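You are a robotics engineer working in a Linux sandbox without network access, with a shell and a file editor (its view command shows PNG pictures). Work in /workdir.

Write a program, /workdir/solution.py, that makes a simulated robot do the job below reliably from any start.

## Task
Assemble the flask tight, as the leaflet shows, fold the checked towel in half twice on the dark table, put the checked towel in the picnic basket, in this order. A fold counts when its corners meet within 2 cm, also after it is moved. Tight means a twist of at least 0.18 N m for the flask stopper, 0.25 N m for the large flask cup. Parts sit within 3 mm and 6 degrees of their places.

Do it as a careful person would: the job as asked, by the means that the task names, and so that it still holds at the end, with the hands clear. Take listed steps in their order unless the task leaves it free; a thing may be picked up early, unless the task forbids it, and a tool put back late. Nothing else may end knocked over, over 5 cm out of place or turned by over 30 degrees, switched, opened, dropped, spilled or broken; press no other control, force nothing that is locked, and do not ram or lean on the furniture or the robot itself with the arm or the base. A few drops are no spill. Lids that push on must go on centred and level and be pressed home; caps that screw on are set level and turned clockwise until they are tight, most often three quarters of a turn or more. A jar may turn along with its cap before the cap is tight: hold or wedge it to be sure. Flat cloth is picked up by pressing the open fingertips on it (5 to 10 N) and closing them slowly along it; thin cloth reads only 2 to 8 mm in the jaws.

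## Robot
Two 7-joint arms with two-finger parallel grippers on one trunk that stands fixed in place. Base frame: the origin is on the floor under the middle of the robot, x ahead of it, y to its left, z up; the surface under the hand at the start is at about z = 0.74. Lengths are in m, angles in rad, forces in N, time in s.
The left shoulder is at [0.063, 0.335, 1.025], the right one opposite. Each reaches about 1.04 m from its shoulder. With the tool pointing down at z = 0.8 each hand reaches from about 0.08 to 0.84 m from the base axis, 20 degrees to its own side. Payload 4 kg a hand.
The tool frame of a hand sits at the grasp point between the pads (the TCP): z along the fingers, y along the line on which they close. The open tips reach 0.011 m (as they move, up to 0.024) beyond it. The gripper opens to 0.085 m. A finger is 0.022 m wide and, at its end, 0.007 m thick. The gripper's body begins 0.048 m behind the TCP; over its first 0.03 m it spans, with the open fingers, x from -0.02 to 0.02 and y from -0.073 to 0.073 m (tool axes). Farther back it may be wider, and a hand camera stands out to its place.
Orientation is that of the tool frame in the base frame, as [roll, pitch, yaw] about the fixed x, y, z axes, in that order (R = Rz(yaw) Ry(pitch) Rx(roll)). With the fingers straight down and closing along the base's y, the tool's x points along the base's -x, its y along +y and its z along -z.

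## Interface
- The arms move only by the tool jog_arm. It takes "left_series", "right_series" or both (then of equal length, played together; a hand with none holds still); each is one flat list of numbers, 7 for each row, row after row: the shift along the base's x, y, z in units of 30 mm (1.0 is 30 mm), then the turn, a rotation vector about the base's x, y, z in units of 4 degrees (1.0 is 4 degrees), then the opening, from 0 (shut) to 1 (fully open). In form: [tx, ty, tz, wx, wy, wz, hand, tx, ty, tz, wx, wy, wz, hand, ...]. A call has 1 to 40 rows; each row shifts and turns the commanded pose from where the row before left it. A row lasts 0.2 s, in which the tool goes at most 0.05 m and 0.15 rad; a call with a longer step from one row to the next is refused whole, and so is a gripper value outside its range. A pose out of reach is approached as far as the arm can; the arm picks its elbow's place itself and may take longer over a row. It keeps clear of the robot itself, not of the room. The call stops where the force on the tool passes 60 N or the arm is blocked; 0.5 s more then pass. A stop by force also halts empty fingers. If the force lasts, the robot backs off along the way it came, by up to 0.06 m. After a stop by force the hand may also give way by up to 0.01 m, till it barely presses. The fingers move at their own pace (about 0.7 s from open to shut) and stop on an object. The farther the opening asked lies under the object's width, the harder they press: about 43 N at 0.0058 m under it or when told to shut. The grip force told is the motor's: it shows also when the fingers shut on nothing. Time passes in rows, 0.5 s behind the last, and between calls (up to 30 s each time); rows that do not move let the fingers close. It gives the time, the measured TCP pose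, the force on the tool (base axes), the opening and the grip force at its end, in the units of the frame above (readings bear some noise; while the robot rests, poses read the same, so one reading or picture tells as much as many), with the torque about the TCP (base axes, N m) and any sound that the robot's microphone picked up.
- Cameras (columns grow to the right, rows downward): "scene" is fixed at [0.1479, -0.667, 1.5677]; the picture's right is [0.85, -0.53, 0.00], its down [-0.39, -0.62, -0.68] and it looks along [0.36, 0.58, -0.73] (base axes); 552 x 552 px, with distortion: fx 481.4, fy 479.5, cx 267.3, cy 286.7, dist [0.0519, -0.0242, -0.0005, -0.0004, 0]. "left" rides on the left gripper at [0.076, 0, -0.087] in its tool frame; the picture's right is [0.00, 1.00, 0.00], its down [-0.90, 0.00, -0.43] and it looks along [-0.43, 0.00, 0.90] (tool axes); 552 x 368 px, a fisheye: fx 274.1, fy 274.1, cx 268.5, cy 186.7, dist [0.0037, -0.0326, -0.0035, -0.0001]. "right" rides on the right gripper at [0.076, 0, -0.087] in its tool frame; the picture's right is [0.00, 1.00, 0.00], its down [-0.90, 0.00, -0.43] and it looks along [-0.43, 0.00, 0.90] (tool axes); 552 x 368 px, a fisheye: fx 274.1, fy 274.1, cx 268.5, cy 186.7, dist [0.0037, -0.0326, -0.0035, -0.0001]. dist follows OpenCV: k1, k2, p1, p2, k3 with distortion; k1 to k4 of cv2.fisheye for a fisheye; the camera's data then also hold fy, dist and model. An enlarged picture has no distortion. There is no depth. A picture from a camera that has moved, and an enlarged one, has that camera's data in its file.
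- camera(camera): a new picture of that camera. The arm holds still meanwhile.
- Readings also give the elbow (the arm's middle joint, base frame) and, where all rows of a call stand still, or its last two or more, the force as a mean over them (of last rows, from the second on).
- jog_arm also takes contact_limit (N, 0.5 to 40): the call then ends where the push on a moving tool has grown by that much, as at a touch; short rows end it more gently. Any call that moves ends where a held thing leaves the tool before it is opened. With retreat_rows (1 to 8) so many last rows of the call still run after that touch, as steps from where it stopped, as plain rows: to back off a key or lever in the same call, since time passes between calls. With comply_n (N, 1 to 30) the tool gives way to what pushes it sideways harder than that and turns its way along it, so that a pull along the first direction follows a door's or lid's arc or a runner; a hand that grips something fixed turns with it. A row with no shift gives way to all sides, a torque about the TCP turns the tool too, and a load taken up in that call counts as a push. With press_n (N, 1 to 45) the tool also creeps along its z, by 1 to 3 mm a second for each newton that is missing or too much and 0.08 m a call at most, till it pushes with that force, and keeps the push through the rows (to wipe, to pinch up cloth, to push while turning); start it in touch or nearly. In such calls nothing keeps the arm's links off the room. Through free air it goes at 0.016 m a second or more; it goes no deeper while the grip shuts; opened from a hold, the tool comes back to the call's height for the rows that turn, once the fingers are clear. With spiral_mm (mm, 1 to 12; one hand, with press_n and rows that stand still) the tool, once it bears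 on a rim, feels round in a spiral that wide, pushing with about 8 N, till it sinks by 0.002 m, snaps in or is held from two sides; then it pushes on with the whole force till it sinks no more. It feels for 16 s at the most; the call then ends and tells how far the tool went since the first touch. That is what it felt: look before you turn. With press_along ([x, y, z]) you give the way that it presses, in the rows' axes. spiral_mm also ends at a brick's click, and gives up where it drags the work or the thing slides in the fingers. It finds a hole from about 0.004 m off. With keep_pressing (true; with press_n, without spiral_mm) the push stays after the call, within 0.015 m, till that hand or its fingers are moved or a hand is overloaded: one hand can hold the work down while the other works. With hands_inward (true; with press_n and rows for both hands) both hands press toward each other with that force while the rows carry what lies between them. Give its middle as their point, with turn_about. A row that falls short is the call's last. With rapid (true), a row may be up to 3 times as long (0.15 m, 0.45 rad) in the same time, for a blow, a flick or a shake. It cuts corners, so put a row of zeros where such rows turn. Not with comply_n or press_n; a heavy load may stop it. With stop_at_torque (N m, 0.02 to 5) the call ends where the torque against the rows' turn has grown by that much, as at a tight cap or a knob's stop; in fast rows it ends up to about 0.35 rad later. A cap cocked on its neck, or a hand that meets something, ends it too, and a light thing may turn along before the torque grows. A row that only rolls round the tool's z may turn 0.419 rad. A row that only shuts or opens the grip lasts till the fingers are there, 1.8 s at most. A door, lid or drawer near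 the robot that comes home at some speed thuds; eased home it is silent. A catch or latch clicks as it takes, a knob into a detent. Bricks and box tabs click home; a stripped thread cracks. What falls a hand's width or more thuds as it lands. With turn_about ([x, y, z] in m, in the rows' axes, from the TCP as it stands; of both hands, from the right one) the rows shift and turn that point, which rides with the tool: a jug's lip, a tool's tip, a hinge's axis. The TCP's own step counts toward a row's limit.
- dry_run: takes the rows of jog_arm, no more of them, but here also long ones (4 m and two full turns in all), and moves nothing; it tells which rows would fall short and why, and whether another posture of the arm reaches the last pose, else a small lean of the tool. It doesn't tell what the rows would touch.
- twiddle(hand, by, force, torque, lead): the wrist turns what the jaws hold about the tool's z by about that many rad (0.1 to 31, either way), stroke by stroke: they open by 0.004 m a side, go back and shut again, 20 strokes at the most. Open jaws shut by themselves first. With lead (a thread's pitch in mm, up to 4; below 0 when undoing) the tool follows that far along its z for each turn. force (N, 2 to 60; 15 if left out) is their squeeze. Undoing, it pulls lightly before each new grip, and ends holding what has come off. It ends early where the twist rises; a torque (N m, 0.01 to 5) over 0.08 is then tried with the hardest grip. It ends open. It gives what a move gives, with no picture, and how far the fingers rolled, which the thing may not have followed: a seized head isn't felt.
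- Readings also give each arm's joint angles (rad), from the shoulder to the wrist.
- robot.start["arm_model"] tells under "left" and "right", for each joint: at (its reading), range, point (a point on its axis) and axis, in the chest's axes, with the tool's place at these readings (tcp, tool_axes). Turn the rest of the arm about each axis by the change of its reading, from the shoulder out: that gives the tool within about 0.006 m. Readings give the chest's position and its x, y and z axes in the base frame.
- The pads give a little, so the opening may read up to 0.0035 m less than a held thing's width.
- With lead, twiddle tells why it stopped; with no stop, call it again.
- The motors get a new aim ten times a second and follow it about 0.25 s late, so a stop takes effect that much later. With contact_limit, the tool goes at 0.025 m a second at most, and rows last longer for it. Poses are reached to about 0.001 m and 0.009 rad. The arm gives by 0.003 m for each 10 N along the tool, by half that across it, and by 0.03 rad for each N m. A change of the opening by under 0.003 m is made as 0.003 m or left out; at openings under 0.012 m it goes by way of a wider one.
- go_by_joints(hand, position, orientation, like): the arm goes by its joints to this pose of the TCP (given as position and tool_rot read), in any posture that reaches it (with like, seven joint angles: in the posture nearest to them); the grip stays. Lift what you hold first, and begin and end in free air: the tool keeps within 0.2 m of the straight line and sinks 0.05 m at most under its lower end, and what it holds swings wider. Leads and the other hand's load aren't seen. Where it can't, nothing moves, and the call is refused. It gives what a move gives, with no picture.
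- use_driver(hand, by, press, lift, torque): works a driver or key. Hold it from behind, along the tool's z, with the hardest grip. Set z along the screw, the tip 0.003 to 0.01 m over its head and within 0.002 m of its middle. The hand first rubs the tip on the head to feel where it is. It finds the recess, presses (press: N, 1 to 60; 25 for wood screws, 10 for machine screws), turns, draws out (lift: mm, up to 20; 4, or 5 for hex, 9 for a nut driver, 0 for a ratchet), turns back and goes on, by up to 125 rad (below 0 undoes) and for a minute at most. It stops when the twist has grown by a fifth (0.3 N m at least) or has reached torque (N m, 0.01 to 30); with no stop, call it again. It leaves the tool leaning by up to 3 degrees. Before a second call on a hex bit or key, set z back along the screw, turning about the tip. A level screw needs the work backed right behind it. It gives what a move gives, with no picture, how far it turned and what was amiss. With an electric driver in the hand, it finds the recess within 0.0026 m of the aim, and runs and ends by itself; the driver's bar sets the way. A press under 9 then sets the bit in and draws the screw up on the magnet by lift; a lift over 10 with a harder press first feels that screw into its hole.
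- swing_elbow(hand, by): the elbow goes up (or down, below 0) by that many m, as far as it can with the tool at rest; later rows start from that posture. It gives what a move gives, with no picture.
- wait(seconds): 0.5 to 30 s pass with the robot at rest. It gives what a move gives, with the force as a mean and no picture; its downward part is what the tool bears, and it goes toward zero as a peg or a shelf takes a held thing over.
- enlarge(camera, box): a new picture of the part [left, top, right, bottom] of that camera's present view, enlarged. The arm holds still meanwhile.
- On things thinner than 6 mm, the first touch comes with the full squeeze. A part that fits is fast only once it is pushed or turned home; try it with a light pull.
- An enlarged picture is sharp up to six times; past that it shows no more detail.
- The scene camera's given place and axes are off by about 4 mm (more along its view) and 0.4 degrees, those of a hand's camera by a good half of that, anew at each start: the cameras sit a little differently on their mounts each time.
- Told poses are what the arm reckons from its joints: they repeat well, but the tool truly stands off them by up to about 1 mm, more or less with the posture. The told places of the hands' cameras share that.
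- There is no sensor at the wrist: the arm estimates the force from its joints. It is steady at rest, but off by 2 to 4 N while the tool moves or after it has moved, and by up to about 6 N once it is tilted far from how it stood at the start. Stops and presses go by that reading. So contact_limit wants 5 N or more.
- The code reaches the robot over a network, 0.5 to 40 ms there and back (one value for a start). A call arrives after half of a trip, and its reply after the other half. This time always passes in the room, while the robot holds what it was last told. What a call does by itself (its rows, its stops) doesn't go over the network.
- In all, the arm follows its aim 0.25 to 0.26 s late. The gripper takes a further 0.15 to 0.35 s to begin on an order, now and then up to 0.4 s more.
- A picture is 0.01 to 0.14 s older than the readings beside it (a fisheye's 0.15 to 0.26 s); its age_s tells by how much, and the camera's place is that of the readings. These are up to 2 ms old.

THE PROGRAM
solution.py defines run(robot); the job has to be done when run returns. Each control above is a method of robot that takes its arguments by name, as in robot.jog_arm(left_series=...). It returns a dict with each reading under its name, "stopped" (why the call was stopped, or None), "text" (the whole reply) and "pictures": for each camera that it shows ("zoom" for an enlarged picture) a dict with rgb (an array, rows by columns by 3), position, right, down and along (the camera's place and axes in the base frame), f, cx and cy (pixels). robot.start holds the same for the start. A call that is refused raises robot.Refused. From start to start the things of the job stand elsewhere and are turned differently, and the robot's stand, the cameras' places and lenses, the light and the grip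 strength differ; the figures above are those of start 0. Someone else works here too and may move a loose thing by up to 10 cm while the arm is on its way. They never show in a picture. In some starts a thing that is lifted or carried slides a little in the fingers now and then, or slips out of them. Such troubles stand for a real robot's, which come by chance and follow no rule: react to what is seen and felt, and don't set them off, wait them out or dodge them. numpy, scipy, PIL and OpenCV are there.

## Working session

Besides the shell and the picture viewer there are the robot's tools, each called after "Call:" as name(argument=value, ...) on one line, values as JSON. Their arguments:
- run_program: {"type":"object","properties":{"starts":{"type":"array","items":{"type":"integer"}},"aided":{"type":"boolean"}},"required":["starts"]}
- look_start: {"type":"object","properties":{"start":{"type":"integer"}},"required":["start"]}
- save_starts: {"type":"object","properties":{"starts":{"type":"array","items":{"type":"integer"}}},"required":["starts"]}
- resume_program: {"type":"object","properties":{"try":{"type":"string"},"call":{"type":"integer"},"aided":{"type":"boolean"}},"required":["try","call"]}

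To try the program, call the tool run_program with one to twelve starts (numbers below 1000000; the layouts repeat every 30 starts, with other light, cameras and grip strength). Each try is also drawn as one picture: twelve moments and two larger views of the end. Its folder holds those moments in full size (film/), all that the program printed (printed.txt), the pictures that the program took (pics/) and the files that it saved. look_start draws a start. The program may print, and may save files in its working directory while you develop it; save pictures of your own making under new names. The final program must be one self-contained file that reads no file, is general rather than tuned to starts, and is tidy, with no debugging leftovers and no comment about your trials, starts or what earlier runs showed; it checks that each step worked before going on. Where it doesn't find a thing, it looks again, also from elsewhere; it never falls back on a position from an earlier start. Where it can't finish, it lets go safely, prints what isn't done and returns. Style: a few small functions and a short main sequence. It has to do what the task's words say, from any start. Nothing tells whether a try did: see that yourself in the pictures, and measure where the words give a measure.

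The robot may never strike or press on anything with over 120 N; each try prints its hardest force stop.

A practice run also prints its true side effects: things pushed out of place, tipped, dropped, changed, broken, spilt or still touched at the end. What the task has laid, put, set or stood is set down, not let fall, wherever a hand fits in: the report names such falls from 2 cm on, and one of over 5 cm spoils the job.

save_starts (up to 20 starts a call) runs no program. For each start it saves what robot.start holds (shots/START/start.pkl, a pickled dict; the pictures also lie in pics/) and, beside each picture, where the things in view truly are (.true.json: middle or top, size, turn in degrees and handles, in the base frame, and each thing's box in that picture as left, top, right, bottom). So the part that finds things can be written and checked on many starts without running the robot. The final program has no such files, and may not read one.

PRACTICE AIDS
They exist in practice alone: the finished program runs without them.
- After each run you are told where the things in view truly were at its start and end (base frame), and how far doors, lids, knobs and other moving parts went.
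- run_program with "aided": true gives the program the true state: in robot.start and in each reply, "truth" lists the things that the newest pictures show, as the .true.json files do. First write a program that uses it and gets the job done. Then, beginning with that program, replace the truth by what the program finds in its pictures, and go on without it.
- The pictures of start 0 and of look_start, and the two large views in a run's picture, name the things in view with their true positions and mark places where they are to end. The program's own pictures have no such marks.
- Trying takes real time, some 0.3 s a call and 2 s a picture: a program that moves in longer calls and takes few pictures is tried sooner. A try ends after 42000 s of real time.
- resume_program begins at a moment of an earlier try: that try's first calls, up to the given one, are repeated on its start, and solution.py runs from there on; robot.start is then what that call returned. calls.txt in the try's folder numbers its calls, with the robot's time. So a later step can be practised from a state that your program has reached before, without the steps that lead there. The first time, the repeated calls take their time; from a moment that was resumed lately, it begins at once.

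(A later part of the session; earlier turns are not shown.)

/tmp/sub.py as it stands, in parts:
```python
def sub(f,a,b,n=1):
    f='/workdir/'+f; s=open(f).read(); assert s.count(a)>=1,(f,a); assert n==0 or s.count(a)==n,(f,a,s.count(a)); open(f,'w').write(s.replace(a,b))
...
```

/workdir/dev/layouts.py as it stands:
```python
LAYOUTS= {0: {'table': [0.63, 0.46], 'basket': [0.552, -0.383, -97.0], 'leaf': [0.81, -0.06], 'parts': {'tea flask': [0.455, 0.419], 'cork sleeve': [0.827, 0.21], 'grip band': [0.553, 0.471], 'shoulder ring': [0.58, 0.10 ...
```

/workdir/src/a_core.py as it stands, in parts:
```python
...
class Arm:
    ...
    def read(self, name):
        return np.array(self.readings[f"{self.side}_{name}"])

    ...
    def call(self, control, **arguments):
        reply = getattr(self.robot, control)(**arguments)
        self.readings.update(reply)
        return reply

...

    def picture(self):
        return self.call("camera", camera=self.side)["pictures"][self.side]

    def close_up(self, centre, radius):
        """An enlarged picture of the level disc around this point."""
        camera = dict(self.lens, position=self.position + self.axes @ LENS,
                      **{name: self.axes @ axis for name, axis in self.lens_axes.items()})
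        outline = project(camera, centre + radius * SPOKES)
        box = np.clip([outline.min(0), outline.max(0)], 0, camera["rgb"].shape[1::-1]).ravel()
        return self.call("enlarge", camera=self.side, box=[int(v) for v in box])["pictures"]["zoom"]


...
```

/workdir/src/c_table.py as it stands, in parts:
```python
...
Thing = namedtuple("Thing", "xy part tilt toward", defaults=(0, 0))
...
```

```bash
cd /workdir && cat dev/att.py && python3 dev/att.py 078 | cut -c1-200 | head -70; nproc; ls runs | tail -15
```

```text
# one line per towel attempt
import sys,re,glob,json,numpy as np
def corners(l): return np.array(json.loads(re.search(r'(\[\[.*?\]\])',l)[1]))
def attempts(d):
    L=open(d+'/log.txt').read().split('\n'); A=[]; cur=[]
    for l in L:
        if l.startswith('parked'): cur=[]
        cur.append(l)
        if l.startswith('REDO'): A.append(cur); cur=[]
    if any('SIGHT' in l for l in cur): A.append(cur)
    return A
def gap(c): d=c[:,None]-c; return np.linalg.norm(d[...,:2],axis=-1).max(),np.linalg.norm(d,axis=-1).max()
if __name__=='__main__':
  for d in sorted(glob.glob('runs/%s_start*'%sys.argv[1])):
    for k,a in enumerate(attempts(d)):
        out=[]; n=0; s=None; res=0
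        for l in a:
            if l.startswith('SIGHT'):
                s=int(l.split()[1]); n+=res==0; miss=re.search(r'miss (\[.*?\])',l)[1].replace(' ','')
            if l.startswith('RESULT'):
                c=corners(l); res+=1
                if res==1: out.append('s%d F1 %.0f/%.0f'%(s,np.linalg.norm((c[0]-c[3])[:2]),np.linalg.norm((c[1]-c[2])[:2])))
                else: out.append(['','','F2','laid','end'][res]+' %.0f/%.0f'%gap(c))
            m=re.match(r'\s+fits \[\s*([-\d.]+)\s+([-\d.]+)\s*\] ([\d.]+)',l)
            if m: out.append('(%.0f,%.0f,%.2f)'%(1000*float(m[1]),1000*float(m[2]),float(m[3])))
            if l.strip().startswith('clamped'): out.append('c'+'|'.join(re.findall(r'([\d.]+)/',l)))
            if l.startswith('REDO'): out.append('X '+l[9:24])
        print(d[-2:],k,'n%d'%(n-1),*out)
60 0 n7 s7 F1 4/7 (5,12,1.01) c10.8|4.0 F2 30/31 (5,21,1.06) X second fold cam
60 1 n10 s19 F1 8/4 (4,12,1.01) c3.2|2.9 F2 42/42 (21,11,1.08) X second fold cam
60 2 n6 s27 F1 6/7 (4,12,1.01) c3.2|4.3 F2 31/32 (17,10,1.07) X second fold cam
60 3 n12 s41 F1 24/8 (3,17,1.01) c3.2|2.9 F2 39/39 (12,0,0.99) c4.8 laid 41/43 end 37/37 (8,21,1.01)
61 0 n5 s5 F1 6/2 (4,6,1.00) c3.6|3.2 F2 25/30 (1,8,1.00) c4.7 laid 91/92 end 103/105 (39,4,1.12) X towel does not 
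61 1 n13 s21 F1 13/18 (1,9,0.99) c3.6|3.2 F2 57/57 (10,33,1.10) X second fold cam
61 2 n12 s35 F1 8/23 (4,8,1.00) c4.0|3.2 F2 31/31 (3,8,1.00) c4.7 laid 40/47 end 47/48 (13,11,1.05)
65 0 n10 s10 F1 9/4 (3,17,1.01) c3.2|3.2 F2 18/18 (3,11,1.01) c6.1 laid 17/28 end 15/15 (14,-3,0.93) X towel does not 
65 1 n9 s22 F1 6/2 (3,25,1.01) X first fold came
65 2 n7 s30 F1 4/4 (3,21,1.02) c3.2|3.6 F2 30/30 (15,5,1.04) X second fold cam
65 3 n11 s43 F1 6/4 (3,21,1.00) c4.4|10.1 X ridge of the se
65 4 n4 s48 F1 5/7 (2,15,1.02) c5.3|3.6 F2 43/46 (19,6,1.07) X second fold cam
65 5 n8 s58 F1 2/8 (3,21,1.01) c3.2|3.6 F2 26/27 (12,8,1.04) X second fold cam
65 6 n12 s72 F1 9/10 (3,19,1.02) c3.2|2.7 F2 26/26 (14,8,1.06) X second fold cam
65 7 n7 s81 F1 13/6 (2,17,1.00) c4.8|3.2 F2 21/25 (2,11,1.01) c5.7 laid 32/36 end 20/23 (13,-0,0.91) X towel does not 
70 0 n6 s6 F1 4/5 (1,4,0.99) c3.6|4.8 F2 23/23 (6,6,1.02) c3.6 X jaws missed a l
70 1 n15 s23 F1 4/41 (14,14,1.03) c6.7|3.6 F2 50/50 (8,34,1.14) X second fold cam
70 2 n6 s31 F1 9/10 (-1,7,0.97) c3.6|10.0 X ridge of the se
70 3 n6 s38 F1 8/41 (15,12,1.03) c3.2|3.6 F2 46/46 (12,37,1.15) X second fold cam
70 4 n8 s48 F1 4/5 (-0,4,0.99) c2.9|3.2 F2 17/22 (3,4,0.98) c4.0 laid 34/47 end 14/20 (17,4,1.02)
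77 0 n5 s5 F1 6/26 (5,6,1.00) c4.5|4.5 F2 23/23 (4,4,0.98) c4.5 laid 22/26 end 22/23 (38,22,1.14) X towel does not 
77 1 n8 s16 F1 8/19 (5,6,1.00) c3.5|3.5 F2 27/28 (2,6,0.98) c4.8 laid 25/30 end 23/27 (50,1,0.99) X towel does not 
77 2 n6 s25 F1 8/5 (4,4,1.00) c6.1|4.5 F2 13/14 (0,1,0.97) c4.5 laid 9/29 end 13/15 (20,4,0.98)
79 0 n4 s4 F1 5/5 (4,10,1.02) c3.7|8.2 X ridge of the se
79 1 n12 s17 F1 9/37 (14,18,1.04) X first fold came
79 2 n7 s25 F1 36/32 (17,11,1.12) X first fold came
79 3 n23 s49 F1 18/4 (1,8,1.01) c9.5|3.1 F2 46/46 (14,7,0.99) c3.1 X jaws missed a l
79 4 n9 s60 F1 6/9 (5,10,1.01) c3.7|3.1 F2 17/17 (5,5,1.00) c4.1 laid 240/241 end 252/252 X towel does not 
79 5 n19 s82 F1 37/29 (16,16,1.05) X first fold came
79 6 n7 s90 F1 41/6 (17,14,1.04) X first fold came
79 7 n11 s102 F1 11/35 (16,18,1.03) c9.9|4.8 F2 52/52 (4,28,1.08) X second fold cam
81 0 n15 s15 F1 8/3 (2,10,1.01) c3.6|4.1 F2 33/33 (8,3,0.97) c4.1 laid 37/41 end 37/37 (11,20,1.03)
82 0 n4 s4 F1 6/7 (3,8,1.01) c3.1|4.7 F2 39/39 (3,30,1.07) X second fold cam
82 1 n12 s18 F1 6/6 (2,4,0.97) c4.3|3.7 F2 30/31 (4,18,1.04) X second fold cam
82 2 n5 s25 F1 6/6 (2,5,0.99) c3.7|3.7 F2 21/21 (7,5,1.00) c4.0 laid 14/28 end 23/23 (57,31,1.24) X towel does not 
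82 3 n11 s39 F1 12/9 (1,4,0.99) c5.3|3.1 F2 27/27 (10,3,0.98) c4.7 laid 26/33 end 26/26 (46,4,1.14) X towel does not 
82 4 n8 s50 F1 15/79 (26,10,1.07) X first fold came
82 5 n3 s54 F1 3/7 (1,7,0.98) c4.0|2.8 F2 55/55 (13,16,1.07) X second fold cam
82 6 n12 s68 F1 11/15 (0,11,0.98) c3.1|3.7 F2 18/19 (7,-0,0.98) c5.3 laid 15/21 end 21/21 (40,22,1.19) X towel does not 
82 7 n7 s78 F1 8/7 (3,7,1.00) c3.7|4.0 F2 33/34 (13,3,0.99) c5.3 laid 29/45 end 31/32 (57,31,1.26) X towel does not 
87 0 n20 s20 F1 6/10 (5,9,1.00) c3.6|10.9 X ridge of the se
87 1 n8 s29 F1 14/10 (4,26,1.03) X first fold came
87 2 n17 s47 F1 16/5 (4,12,1.01) c3.9|3.6 F2 22/29 (7,10,1.00) c3.6 X jaws missed a l
87 3 n5 s54 F1 18/11 (3,26,1.03) X first fold came
87 4 n11 s66 F1 4/5 (3,23,1.02) c0.0|10.4 X ridge of the se
87 5 n6 s73 F1 8/5 (3,28,1.03) X first fold came
87 6 n9 s83 F1 8/4 (4,26,1.04) X first fold came
87 7 n9 s93 F1 3/4 (6,20,1.03) c3.1|3.1 F2 10/13 (0,16,1.01) c4.7 laid 13/28 end 9/11 (63,10,1.21) X towel does not 
2
076_start89
077_start61
078_start60
078_start61
078_start65
078_start69
078_start70
078_start72
078_start77
078_start79
078_start81
078_start82
078_start87
078_start89
079_start89
```

```bash
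cd /workdir && cat dev/lay2.py && python3 dev/lay2.py 074 | cut -c1-170 | head -40; ls -d runs/074* runs/069*
```

```text
import sys,re,glob,numpy as np; sys.path.insert(0,'/workdir/dev'); from att import *
# flat corners -> after F1 -> after F2; order: L-near, L-far, R-far, R-near (as the towel lay flat); offsets from their mean
for run in sys.argv[1:]:
  for d in sorted(glob.glob('runs/%s_start*'%run)):
    for k,a in enumerate(attempts(d)):
        R=[i for i,l in enumerate(a) if l.startswith('RESULT') and '[[' in l]
        if len(R)<2: continue
        S=[l for l in a[:R[0]] if l.startswith('SIGHT')]; c=corners(S[-2]); o=np.argsort(-c[:,1]); o=sorted(o[:2],key=lambda i:c[i,0])+sorted(o[2:],key=lambda i:-c[i,0])
        f1=corners(a[R[0]])[o]; f2=corners(a[R[1]])[o].astype(float); tu=[l for l in a[R[0]:R[1]] if 'turned' in l]
        out='%s.%d z0 %2d %2d F1 L%3d%3d R%3d%3d w%3d'%(d[-2:],k,c[o[0],2],c[o[3],2],*(f1[0]-f1[1])[:2],*(f1[3]-f1[2])[:2],f1[:2,1].mean()-f1[2:,1].mean())
        if tu and '[[' in tu[0]:
            t=corners(tu[0])[o].astype(float); out+=' | hang z '+' '.join('%3.0f'%v for v in t[:,2]-t[:,2].mean())+' y '+' '.join('%3.0f'%v for v in t[:,1]-t[:,1].mean())
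        g=gap(f2)[1]; f2[:,:2]-=f2[:,:2].mean(0)
        print(out,'| %2.0f'%g,' '.join('%3.0f%4.0f%3.0f,'%tuple(p) for p in f2))
40.0 z0 11  1 F1 L -3 -5 R -6 -1 w433 | hang z  12  -2  -7  -2 y   8   0   2 -10 | 18   7  -3 15,  -1  -2  1,  -4   3  2,  -2   1  1,
41.0 z0  1 14 F1 L -5  2 R -1  2 w436 | hang z   5   2 -12   4 y -13  -2  11   3 | 17   0  -5  3,  -2  -4  3,  -6  10  1,   8  -0  1,
42.0 z0  1  5 F1 L -4 -6 R -2 -3 w433 | hang z   2  -5   0   2 y   5   2   0  -7 | 10  -1  -2  4,  -3  -3  1,   0   6  4,   3  -1  1,
45.0 z0  1  1 F1 L -5 -3 R -8 -6 w434 | hang z   2  -2  -2   3 y  -2  -5  11  -4 | 14  -1  -1 14,  -3  -2 13,  -3   7  7,   6  -3  2,
48.0 z0  1  1 F1 L -4 -1 R-11-11 w428 | hang z  26 -19 -19  13 y -54  44  51 -42 | 135  28 -67  2, -23  58 10, -19  53 11,  15 -43  6,
49.0 z0  1  1 F1 L -3  0 R -3  2 w433 | hang z   8   4 -10  -2 y  -8  -2   7   3 | 21   3  -8  5,   1  -6  1,  -8  10  1,   3   4  1,
50.0 z0  1 15 F1 L -4  1 R -4  7 w434 | hang z   3  -7  -6  11 y -10   6   6  -2 | 12  -3  -4  4,  -3  -3  2,  -1   8  5,   6  -1  1,
52.0 z0  1  1 F1 L -5 -5 R -6 -1 w435 | hang z  -1  -4  -5  11 y   0 -16  16  -0 | 32  -8  -8  7,  -9 -13  1,  -1  18  1,  17   2  1,
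runs/069_start40
runs/069_start41
runs/069_start42
runs/069_start43
runs/069_start44
runs/069_start45
runs/069_start46
runs/069_start47
runs/069_start48
runs/069_start49
runs/069_start50
runs/069_start53
runs/074_start40
runs/074_start41
runs/074_start42
runs/074_start45
runs/074_start46
runs/074_start47
runs/074_start48
runs/074_start49
runs/074_start50
runs/074_start51
runs/074_start52
runs/074_start59
```

```bash
cd /workdir && grep -n "lens_error" -B12 -A10 src/d_flask.py | sed -n 1,140p; cat runs/078_start77/../078_start77/calls.txt | tail -2 | cut -c1-200; ls runs/078_start77 | grep -v sight | head -20
```

```text
14-def measure(arm, thing):
15-    """The thing, placed exactly by its top face as seen from above; None if it doesn't stand upright about there."""
16-    part, top = thing.part, at(thing.xy, thing.part.height)
17-    picture = arm.close_up(top, part.rim + 0.016)
18-    centre, contrast = fit_rims(picture, top, rims_of(part), 0.009)
19-    face = sample(picture, (centre + max((part.hole + part.rim) / 2, part.rim - 0.003) * SPOKES)[None])
20-    unlike = np.percentile(stray(tones(face, arm.wood), part), 80)
21-    plain = np.arange(max(part.hole + 0.0014, 0.004), part.rim - 0.0014, 0.0002)
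22-    rings = rim_contrast(picture, centre, plain).max() if len(plain) > 10 else 0
23-    log("measure", part.name, part.height, (centre - top)[:2], "c", contrast / len(rims_of(part)), "u", unlike, "r", rings, "true", miss(arm, part.name, centre))
24-    if contrast < part.clear * len(rims_of(part)) or unlike > 0.65 or rings > 0.36 and thing.tilt != 0:
25-        return None
26:    return Thing((centre - arm.axes @ arm.lens_error)[:2], part)
27-
28-
29-def examine(arm, thing):
30-    """How a thing that was dropped stands or lies, as seen from above; None if it isn't about there."""
31-    picture = arm.close_up(at(thing.xy, thing.part.radius), extent(thing.part) + 0.03)
32-    merit, xy, tilt, toward = fit_silhouette(picture, arm.wood, thing.part, thing.xy)
33-    log("examine", thing.part.name, merit, xy, tilt, toward, V["fits"], tru(arm, thing.part.name))
34:    fallen = Thing(xy - (arm.axes @ arm.lens_error)[:2], thing.part, tilt, toward) if merit > 0.27 else None
35-    return measure(arm, fallen if fallen and tilt == UPSIDE_DOWN else thing) or fallen
36-
37-
38-def look_around(arm, table, thing, wide):
39-    """Likely places of a thing, from new pictures near where it was or over a wide stretch of the table."""
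40-    views, name = [], thing.part.name
41-    for x in (table.front + 0.14, table.back - 0.14) if wide else thing.xy[:1]:
42-        for sideways in (-0.3, -0.1, 0.1, 0.3) if wide else (-0.09, 0, 0.09):
43-            target = at((x, thing.xy[1] + sideways), 0)
44-            attitude = np.array([bearing(target - arm.shoulder) / 2, 0.2, 0])
--
306-    top, equations, sightings = at(flask.xy, FLASK.height), [], []
307-    for turn in (-1.4, 0, 1.4):
308-        attitude = np.array([bearing(top - arm.shoulder) + turn, 0, 0])
309-        travel(arm, table, lens_over(top, attitude), attitude, pause=3)
310-        sightings.append(measure(arm, flask))
311-        equations.append(np.hstack([np.eye(2), arm.axes[:2, :2]]))
312-    if not all(sightings):
313-        raise Mishap("the flask went out of sight")
314-    solution, residue = np.linalg.lstsq(np.vstack(equations), np.hstack([seen.xy for seen in sightings]), rcond=None)[:2]
315-    log("calibrate", solution, np.sqrt(residue))
316-    if residue[0] > 0.001 ** 2:
317-        raise Mishap("the sightings of the flask disagree")
318:    arm.lens_error += np.append(solution[2:], 0)
319-
320-
321-def set_up(arms, table, apart):
322-    """Stand the flask where both arms can work on it, unless it is there and so far from the loose parts."""
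323-    xy = table.things[FLASK.name].xy
324-    if table.things[FLASK.name].tilt != 0 or not workable(arms, table, xy) or table.apart(xy, [FLASK.name]) < apart:
325-        move(arms, table, FLASK.name, work_spots(arms, table))
326-
327-
328-def in_hand(arm):
1012 1923.3 s enlarge
1013 1924.7 s jog_arm
calls.txt
film
film.png
log.txt
peek.png
pics
printed.txt
solution.py
survey.pkl
survey2.pkl
```

```bash
cd /workdir && sed -n 1,13p src/d_flask.py; sed -n 44,100p src/d_flask.py; sed -n 296,306p src/d_flask.py; sed -n 425,479p src/d_flask.py; cat dev/mock.py | head -50
```

```text
# ---------------------------------------------------------------- finding and carrying parts

Load = namedtuple("Load", "part hang")      # hang: the TCP's height above the part's foot
LEANS = (0, 0.2, 0.35, 0.5, 0.65)           # pitches that take a hand beyond its upright reach


def lens_over(point, attitude, distance=0.187):
    """Where the TCP stands when the hand camera is straight above this point."""
    return point + distance * UP - tool_axes(attitude) @ LENS


            attitude = np.array([bearing(target - arm.shoulder) / 2, 0.2, 0])
            travel(arm, table, draw_in(arm, lens_over(target, attitude, 0.44), attitude), attitude, pause=3)
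            views.append(arm.picture())

    def free(xy):
        return table.holds(xy) & (table.apart(xy, [name]) > 0.03) & (length(xy - thing.xy) < (0.6 if wide else 0.2))

    upright = candidates(thing.part, views, free)
    if thing.tilt == 0:
        return upright
    fallen = fallen_candidates(thing.part, views, free)
    return fallen[:1] + upright[:1] + fallen[1:] + upright[1:]


def locate(arm, table, name):
    """Look straight down on a thing and note how it stands; search for it if it isn't there."""
    last = table.things[name]
    for search in (None, "near", "wide", "wide"):
        for xy in look_around(arm, table, last, search == "wide") if search else [last.xy] * (last.tilt == 0):
            table.things[name] = guess = last._replace(xy=xy)
            top = at(xy, last.part.height)
            room, attitude = best_attitude(arm, table, lambda pose: [lens_over(top, pose)], arm.width, LEANS)
            if room > 0:
                travel(arm, table, lens_over(top, attitude), attitude, pause=3)
                thing = measure(arm, guess) if last.tilt == 0 else examine(arm, guess)
                if thing:
                    table.things[name] = thing
                    return thing
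        table.things[name] = last = last._replace(tilt=None) if search == "wide" else last
    raise Failure(f"the {name} is nowhere to be seen")


def grasp_point(thing, attitude):
    """Where the TCP stands to hold a thing by its top."""
    part = thing.part
    tips = at(thing.xy, max(part.height - part.hold, 0.002 + 0.011 * np.sin(attitude[1])))
    return tips - tip_reach(2 * part.waist) * tool_axes(attitude)[:, 2]


def open_width(part):
    return min(2 * part.waist + 0.022, JAWS)


def grasp_attitude(arm, table, thing, pitch=0, **choice):
    """The best attitude with this pitch in which the arm can take or leave a thing, or None."""
    def poses_of(attitude):
        return [grasp_point(thing, attitude) + lift * UP for lift in (0, 0.05)]

    room, attitude = best_attitude(arm, table, poses_of, open_width(thing.part), [pitch], [thing.part.name], **choice)
    return attitude if room > 0.003 else None


def holds(arm):
    return abs(arm.opening - 2 * arm.load.part.waist) < 0.004


def pick(arm, table, thing, attitude):
    def merit(pair):
        within = sum(grasp_attitude(pair[0], table, table.things[part.name]) is not None for part in PARTS)
        return len(work_spots(pair, table)) > 0, within

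    return max((arms, arms[::-1]), key=merit)


def calibrate(arms, table):
    """Find the builder's camera's sideways error by looking at the flask from three sides."""
    arm, flask = arms[0], find(*arms, table, FLASK.name)
    top, equations, sightings = at(flask.xy, FLASK.height), [], []

def mount(arms, table, part):
    """Take a part and seat it on the flask."""
    builder, holder = arms
    set_up(arms, table, 0.06)
    take(arms, table, part)
    hang, gripped = builder.load.hang, in_hand(builder)
    xy, flask = find(*arms, table, FLASK.name)[:2]
    if not workable(arms, table, xy):
        raise Mishap("the flask was shifted")
    if slip(part, gripped, in_hand(builder)) > 0.0015 or not holds(builder):
        raise Mishap(f"the {part.name} slid in the fingers")
    attitude = np.array([bearing(xy - builder.shoulder[:2]), 0, 0])
    travel(builder, table, at(xy, flask.height + hang + 0.025), attitude)
    builder.settle(at(xy, flask.height + hang + 0.01), attitude)
    if not lower_onto(builder, xy, max(part.seat + part.thread + hang, flask.height - PALM)):
        builder.go(at(builder.aim, flask.height + hang + 0.02))
        raise Mishap(f"the {part.name} did not go on")
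    if part is not SLEEVE:
        builder.go(pause=3, press_n=10)
    tight = True
    if part.thread:
        way = hold_flask(holder, table, builder.position[:2])
        tight = tighten(builder, part)
    let_go(builder)
    builder.go(at(builder.aim, max(flask.height, part.seat + part.height) + 0.04))
    if part.thread:
        release_flask(holder, way)
    if not tight:
        raise Failure(f"the {part.name} did not get tight")
    if part.seat + part.height > flask.height:
        table.parts[FLASK.name] = topped_with(part)
        table.things[FLASK.name] = Thing(builder.position[:2], table.parts[FLASK.name])


def assemble(arms):
    """Build the flask up from its parts, in the leaflet's order; returns it as it stands then."""
    views = survey(arms)
    pickle.dump(views, open("survey.pkl", "wb"))
    table = Table(views)
    for part in (FLASK, *PARTS):
        places = candidates(part, views, lambda xy: table.holds(xy) & (table.apart(xy) > 0.035))
        table.things[part.name] = Thing(places[0] if places else np.array([table.front + 0.2, 0.2]), part)
        log("first", part.name, np.round(V["scores"], 2), miss(arms[0], part.name, table.things[part.name].xy, True))
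        table.wipe(table.things[part.name].xy, part.radius)
    arms = share_roles(arms, table)
    log("builder", arms[0].side)
    persist(arms, table, set_up, 0.1)
    persist(arms, table, calibrate)
    for part in PARTS:
        persist(arms, table, mount, part)
        log("mounted", part.name, arms[0].readings["clock"])
    flask = persist(arms, table, lambda arms, table: find(*arms, table, FLASK.name))
    rest_both(arms, table)
    return flask
# kinematic mock: runs folds and pack on every layout and reports rows that my arm model cannot reach
import sys,numpy as np,types
sys.path.insert(0,'/workdir'); import solution as S
from scipy.spatial.transform import Rotation
for n in ('log','show','st','rel','peek','peek_scene','gaps','mark','keep','record'): setattr(S,n,lambda *a,**k:None)
PROB=[]
class M(S.Arm):
    def __init__(s,side,pair):
        s.side=side; s.winding=-1 if side=='left' else 1; s.shoulder=np.array([0.06,-0.33*s.winding,1.025]); s.width=S.JAWS; s.load=None; s.pair=pair; pair.append(s)
        s.aim,s.attitude=S.rest_pose(s); s.attitude=np.array(s.attitude,float)
    position=property(lambda s:s.aim); axes=property(lambda s:S.tool_axes(s.attitude)); opening=property(lambda s:max(s.width,0.0041))
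    def read(s,n): return {'finger_force':30,'joint angles':np.zeros(7)}[n]
    def resync(s): pass
    def picture(s): return None
    def call(s,*a,**k): return {}
def play(paths,**o):
    import traceback; where=[f.name for f in traceback.extract_stack()][1:-1]; where='>'.join(w for w in where if w not in('follow','go','carry','<module>','lift'))
    n=max(map(len,paths.values())); worst={}
    for k in range(n):
        for a,p in paths.items():
            a.aim,a.attitude=p[min(k,len(p)-1)]
            span=S.length(a.aim-0.31*S.tool_axes(a.attitude)[:,2]-a.shoulder); j=a.posture(a.aim,a.attitude)
            if j is None: worst[a.side+' reach']=max(worst.get(a.side+' reach',0),round(max(0.245-span,span-0.735),3)); worst[a.side+' span']=round(span,2)
            elif not a.reaches(a.aim,a.attitude,0): worst[a.side+' joint']=np.round(j[5:],1).tolist()
        if all(a.posture(a.aim,a.attitude) is not None for a in a.pair):
            g=S.arms_gap({b:(b.aim,b.attitude) for b in a.pair})
            if g<0.09: worst['gap']=min(worst.get('gap',9),round(g,3))
    if worst: PROB.append((where,worst))
    return True
S.play=play
class Rect(S.Outline):
    def __init__(s,centre,size,table,zone):
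        s.grid=g=S.Grid(centre-0.3,centre+0.3,0.002); s.mask=np.all(np.abs(g.xy-centre)<np.array(size)/2,-1)
        s.depth=(S.ndimage.distance_transform_edt(s.mask)-S.ndimage.distance_transform_edt(~s.mask))*0.002
        s.centre,s.ahead,s.left,s.size=centre,np.array([1.,0]),np.array([0,1.]),np.array(size); s.area=s.size.prod(); s.folded=False
        x=g.xy[...,0]; s.handy=(x>table.front+0.03)&(x<zone.far-0.05)
S.drift=lambda b,a,w,xy,most:np.array([-most,0]); S.wood_colour=lambda v:0; S.find_basket=lambda v:None
def one(s,dy=0):
    t,z=S.true_table(s); z=S.Zone(z.far,z.y+dy); pair=[]; arms=M('left',pair),M('right',pair); PROB.clear()
    try:
        S.look_down(arms,t,z); o=Rect(np.array([z.far-0.035-0.14,z.y]),(0.29,0.43),t,z)
        p=S.hem_poses(arms,t,o,o.corner(-1,1)[0],o.corner(-1,-1)[0])
        if p is None: PROB.append(('near hem',None))
        else:
            S.approach(p); S.follow({a:[q] for a,q in p.items()}); S.pinch(p); c=S.Carrier(arms,t); c.span=0.4; c.carry([(c.middle,0.2,S.ABREAST),(np.array([t.front+0.13,z.y]),0.38,S.ABREAST)]); c.lay(z.y,S.SHORT,z.far-0.035); S.release(arms); S.look_down(arms,t,z)
        for side in (1,-1):
            if S.end_poses(arms,t,o,side) is None: PROB.append(('end %d'%side,None))
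        S.fold_lengthwise(arms,t,z,o); m=np.mean([S.tips_of(a)[:2] for a in arms],0); S.look_down(arms,t,z)
        S.fold_across(arms,t,z,Rect(m-[0.066,0],(0.1565,0.43),t,z)); m=np.mean([S.tips_of(a)[:2] for a in arms],0); S.look_down(arms,t,z)
        S.see_basket=lambda arms,t:(S.rest(arms[0],t),S.look_down(arms[1:],t,S.Zone(0,t.basket[0][1])),(Rect(m,(0.217,0.1565),t,z),1))[2]
```

```bash
cd /workdir && df -h . | tail -1 && cat dev/sub.py && python3 - <<'E'
exec(open('/workdir/dev/sub.py').read())
f='src/a_core.py'
sub(f,'''    def picture(self):
        return self.call("camera", camera=self.side)["pictures"][self.side]
''','''    def corrected(self, view):
        return dict(view, position=view["position"] - self.axes @ self.lens_error)

    def picture(self):
        return self.corrected(self.call("camera", camera=self.side)["pictures"][self.side])
''')
sub(f,'''        return self.call("enlarge", camera=self.side, box=[int(v) for v in box])["pictures"]["zoom"]''',
'''        return self.corrected(self.call("enlarge", camera=self.side, box=[int(v) for v in box])["pictures"]["zoom"])''')
f='src/d_flask.py'
sub(f,'return Thing((centre - arm.axes @ arm.lens_error)[:2], part)','return Thing(centre[:2], part)')
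sub(f,'fallen = Thing(xy - (arm.axes @ arm.lens_error)[:2], thing.part, tilt, toward)','fallen = Thing(xy, thing.part, tilt, toward)')
E
grep -n "lens_error\|close_up\|\.picture()" src/*.py | cut -c1-150; sed -n 326,345p src/d_flask.py; python3 - <<'E'
import sys; sys.path.insert(0,'/workdir'); exec(open('/workdir/dev/layouts.py').read())
for s,Y in LAYOUTS.items(): print(s,round(Y['table'][0]-0.26,2),round(1000*(Y['leaf'][0]-0.0725-Y['table'][0]+0.26)),round(max(0,Y['basket'][1]+0.385) if 0 else min(max(0,Y['basket'][1]+0.385),Y['table'][1]-0.19),2),end=' | ')
E
```

```text
/dev/vda        252G  9.3G   72G  12% /
def sub(f,a,b,n=1):
    f='/workdir/'+f; s=open(f).read(); assert s.count(a)>=1,(f,a); assert n==0 or s.count(a)==n,(f,a,s.count(a)); open(f,'w').write(s.replace(a,b))
def between(f,a,b,new):
    f='/workdir/'+f; s=open(f).read(); i=s.index(a); j=s.index(b,i+1) if b else len(s); open(f,'w').write(s[:i]+new+s[j:])
src/a_core.py:72:        self.lens_error = np.zeros(3)
src/a_core.py:74:        self.lens = self.picture()
src/a_core.py:180:        return dict(view, position=view["position"] - self.axes @ self.lens_error)
src/a_core.py:185:    def close_up(self, centre, radius):
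src/c_table.py:202:            views += [arm.picture() for arm in arms]
src/d_flask.py:17:    picture = arm.close_up(top, part.rim + 0.016)
src/d_flask.py:31:    picture = arm.close_up(at(thing.xy, thing.part.radius), extent(thing.part) + 0.03)
src/d_flask.py:46:            views.append(arm.picture())
src/d_flask.py:318:    arm.lens_error += np.append(solution[2:], 0)
src/d_flask.py:334:    view = np.sqrt(sample(arm.close_up(top, part.rim + 0.012), top + cells @ arm.axes[:, :2].T))
src/e_cloth.py:21:        views += [arm.picture() for arm in arms]
src/f_towel.py:259:    before = watcher.picture()
src/f_towel.py:266:        after = watcher.picture()
src/f_towel.py:315:    table.set_basket(find_basket([arm.picture()]) or table.basket)


def in_hand(arm):
    """The edges on the load's top as the hand camera sees them, on a grid that is fixed in the hand."""
    part, hang = arm.load
    arm.go(pause=1)
    top = arm.position + arm.axes[:, 2] * (hang - part.height)
    cells = Grid([-part.rim - 0.008] * 2, [part.rim + 0.008] * 2, 0.0003).xy
    view = np.sqrt(sample(arm.close_up(top, part.rim + 0.012), top + cells @ arm.axes[:, :2].T))
    edges = np.sqrt(length(np.concatenate(np.gradient(cv2.GaussianBlur(view, (0, 0), 1.5), axis=(0, 1)), -1)))
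    return edges, length(cells)


def slip(part, before, after):
    """How far the load's top has shifted between two sights of it in the hand."""
    (first, radius), (second, _), inner = before, after, (slice(20, -20),) * 2
    rims = np.min([np.abs(radius - rim) for rim in rims_of(part)], 0) < 0.005
    match = cv2.matchTemplate(second, np.float32((first - first[rims].mean()) * rims)[inner], cv2.TM_CCORR)
    log("slip", np.subtract(cv2.minMaxLoc(match)[3], 20) * 0.3)
    return 0.0003 * length(np.subtract(cv2.minMaxLoc(match)[3], 20))
0 0.37 368 0.0 | 1 0.27 371 -0.03 | 2 0.32 365 0 | 3 0.27 371 0.04 | 4 0.32 372 0 | 5 0.32 373 0.03 | 6 0.32 340 0 | 7 0.37 367 0.02 | 8 0.32 368 0.07 | 9 0.32 370 0 | 10 0.32 312 0.14 | 11 0.32 376 0 | 12 0.27 358 0.0 | 13 0.37 332 0.1 | 14 0.32 368 0.01 | 15 0.37 351 0 | 16 0.27 371 0 | 17 0.27 370 0 | 18 0.32 351 0 | 19 0.27 320 0 | 20 0.32 372 0 | 21 0.32 367 -0.18 | 22 0.42 367 0 | 23 0.32 351 0 | 24 0.32 369 0 | 25 0.27 371 0 | 26 0.27 363 0 | 27 0.37 320 0 | 28 0.32 368 0 | 29 0.22 372 0 | 
```

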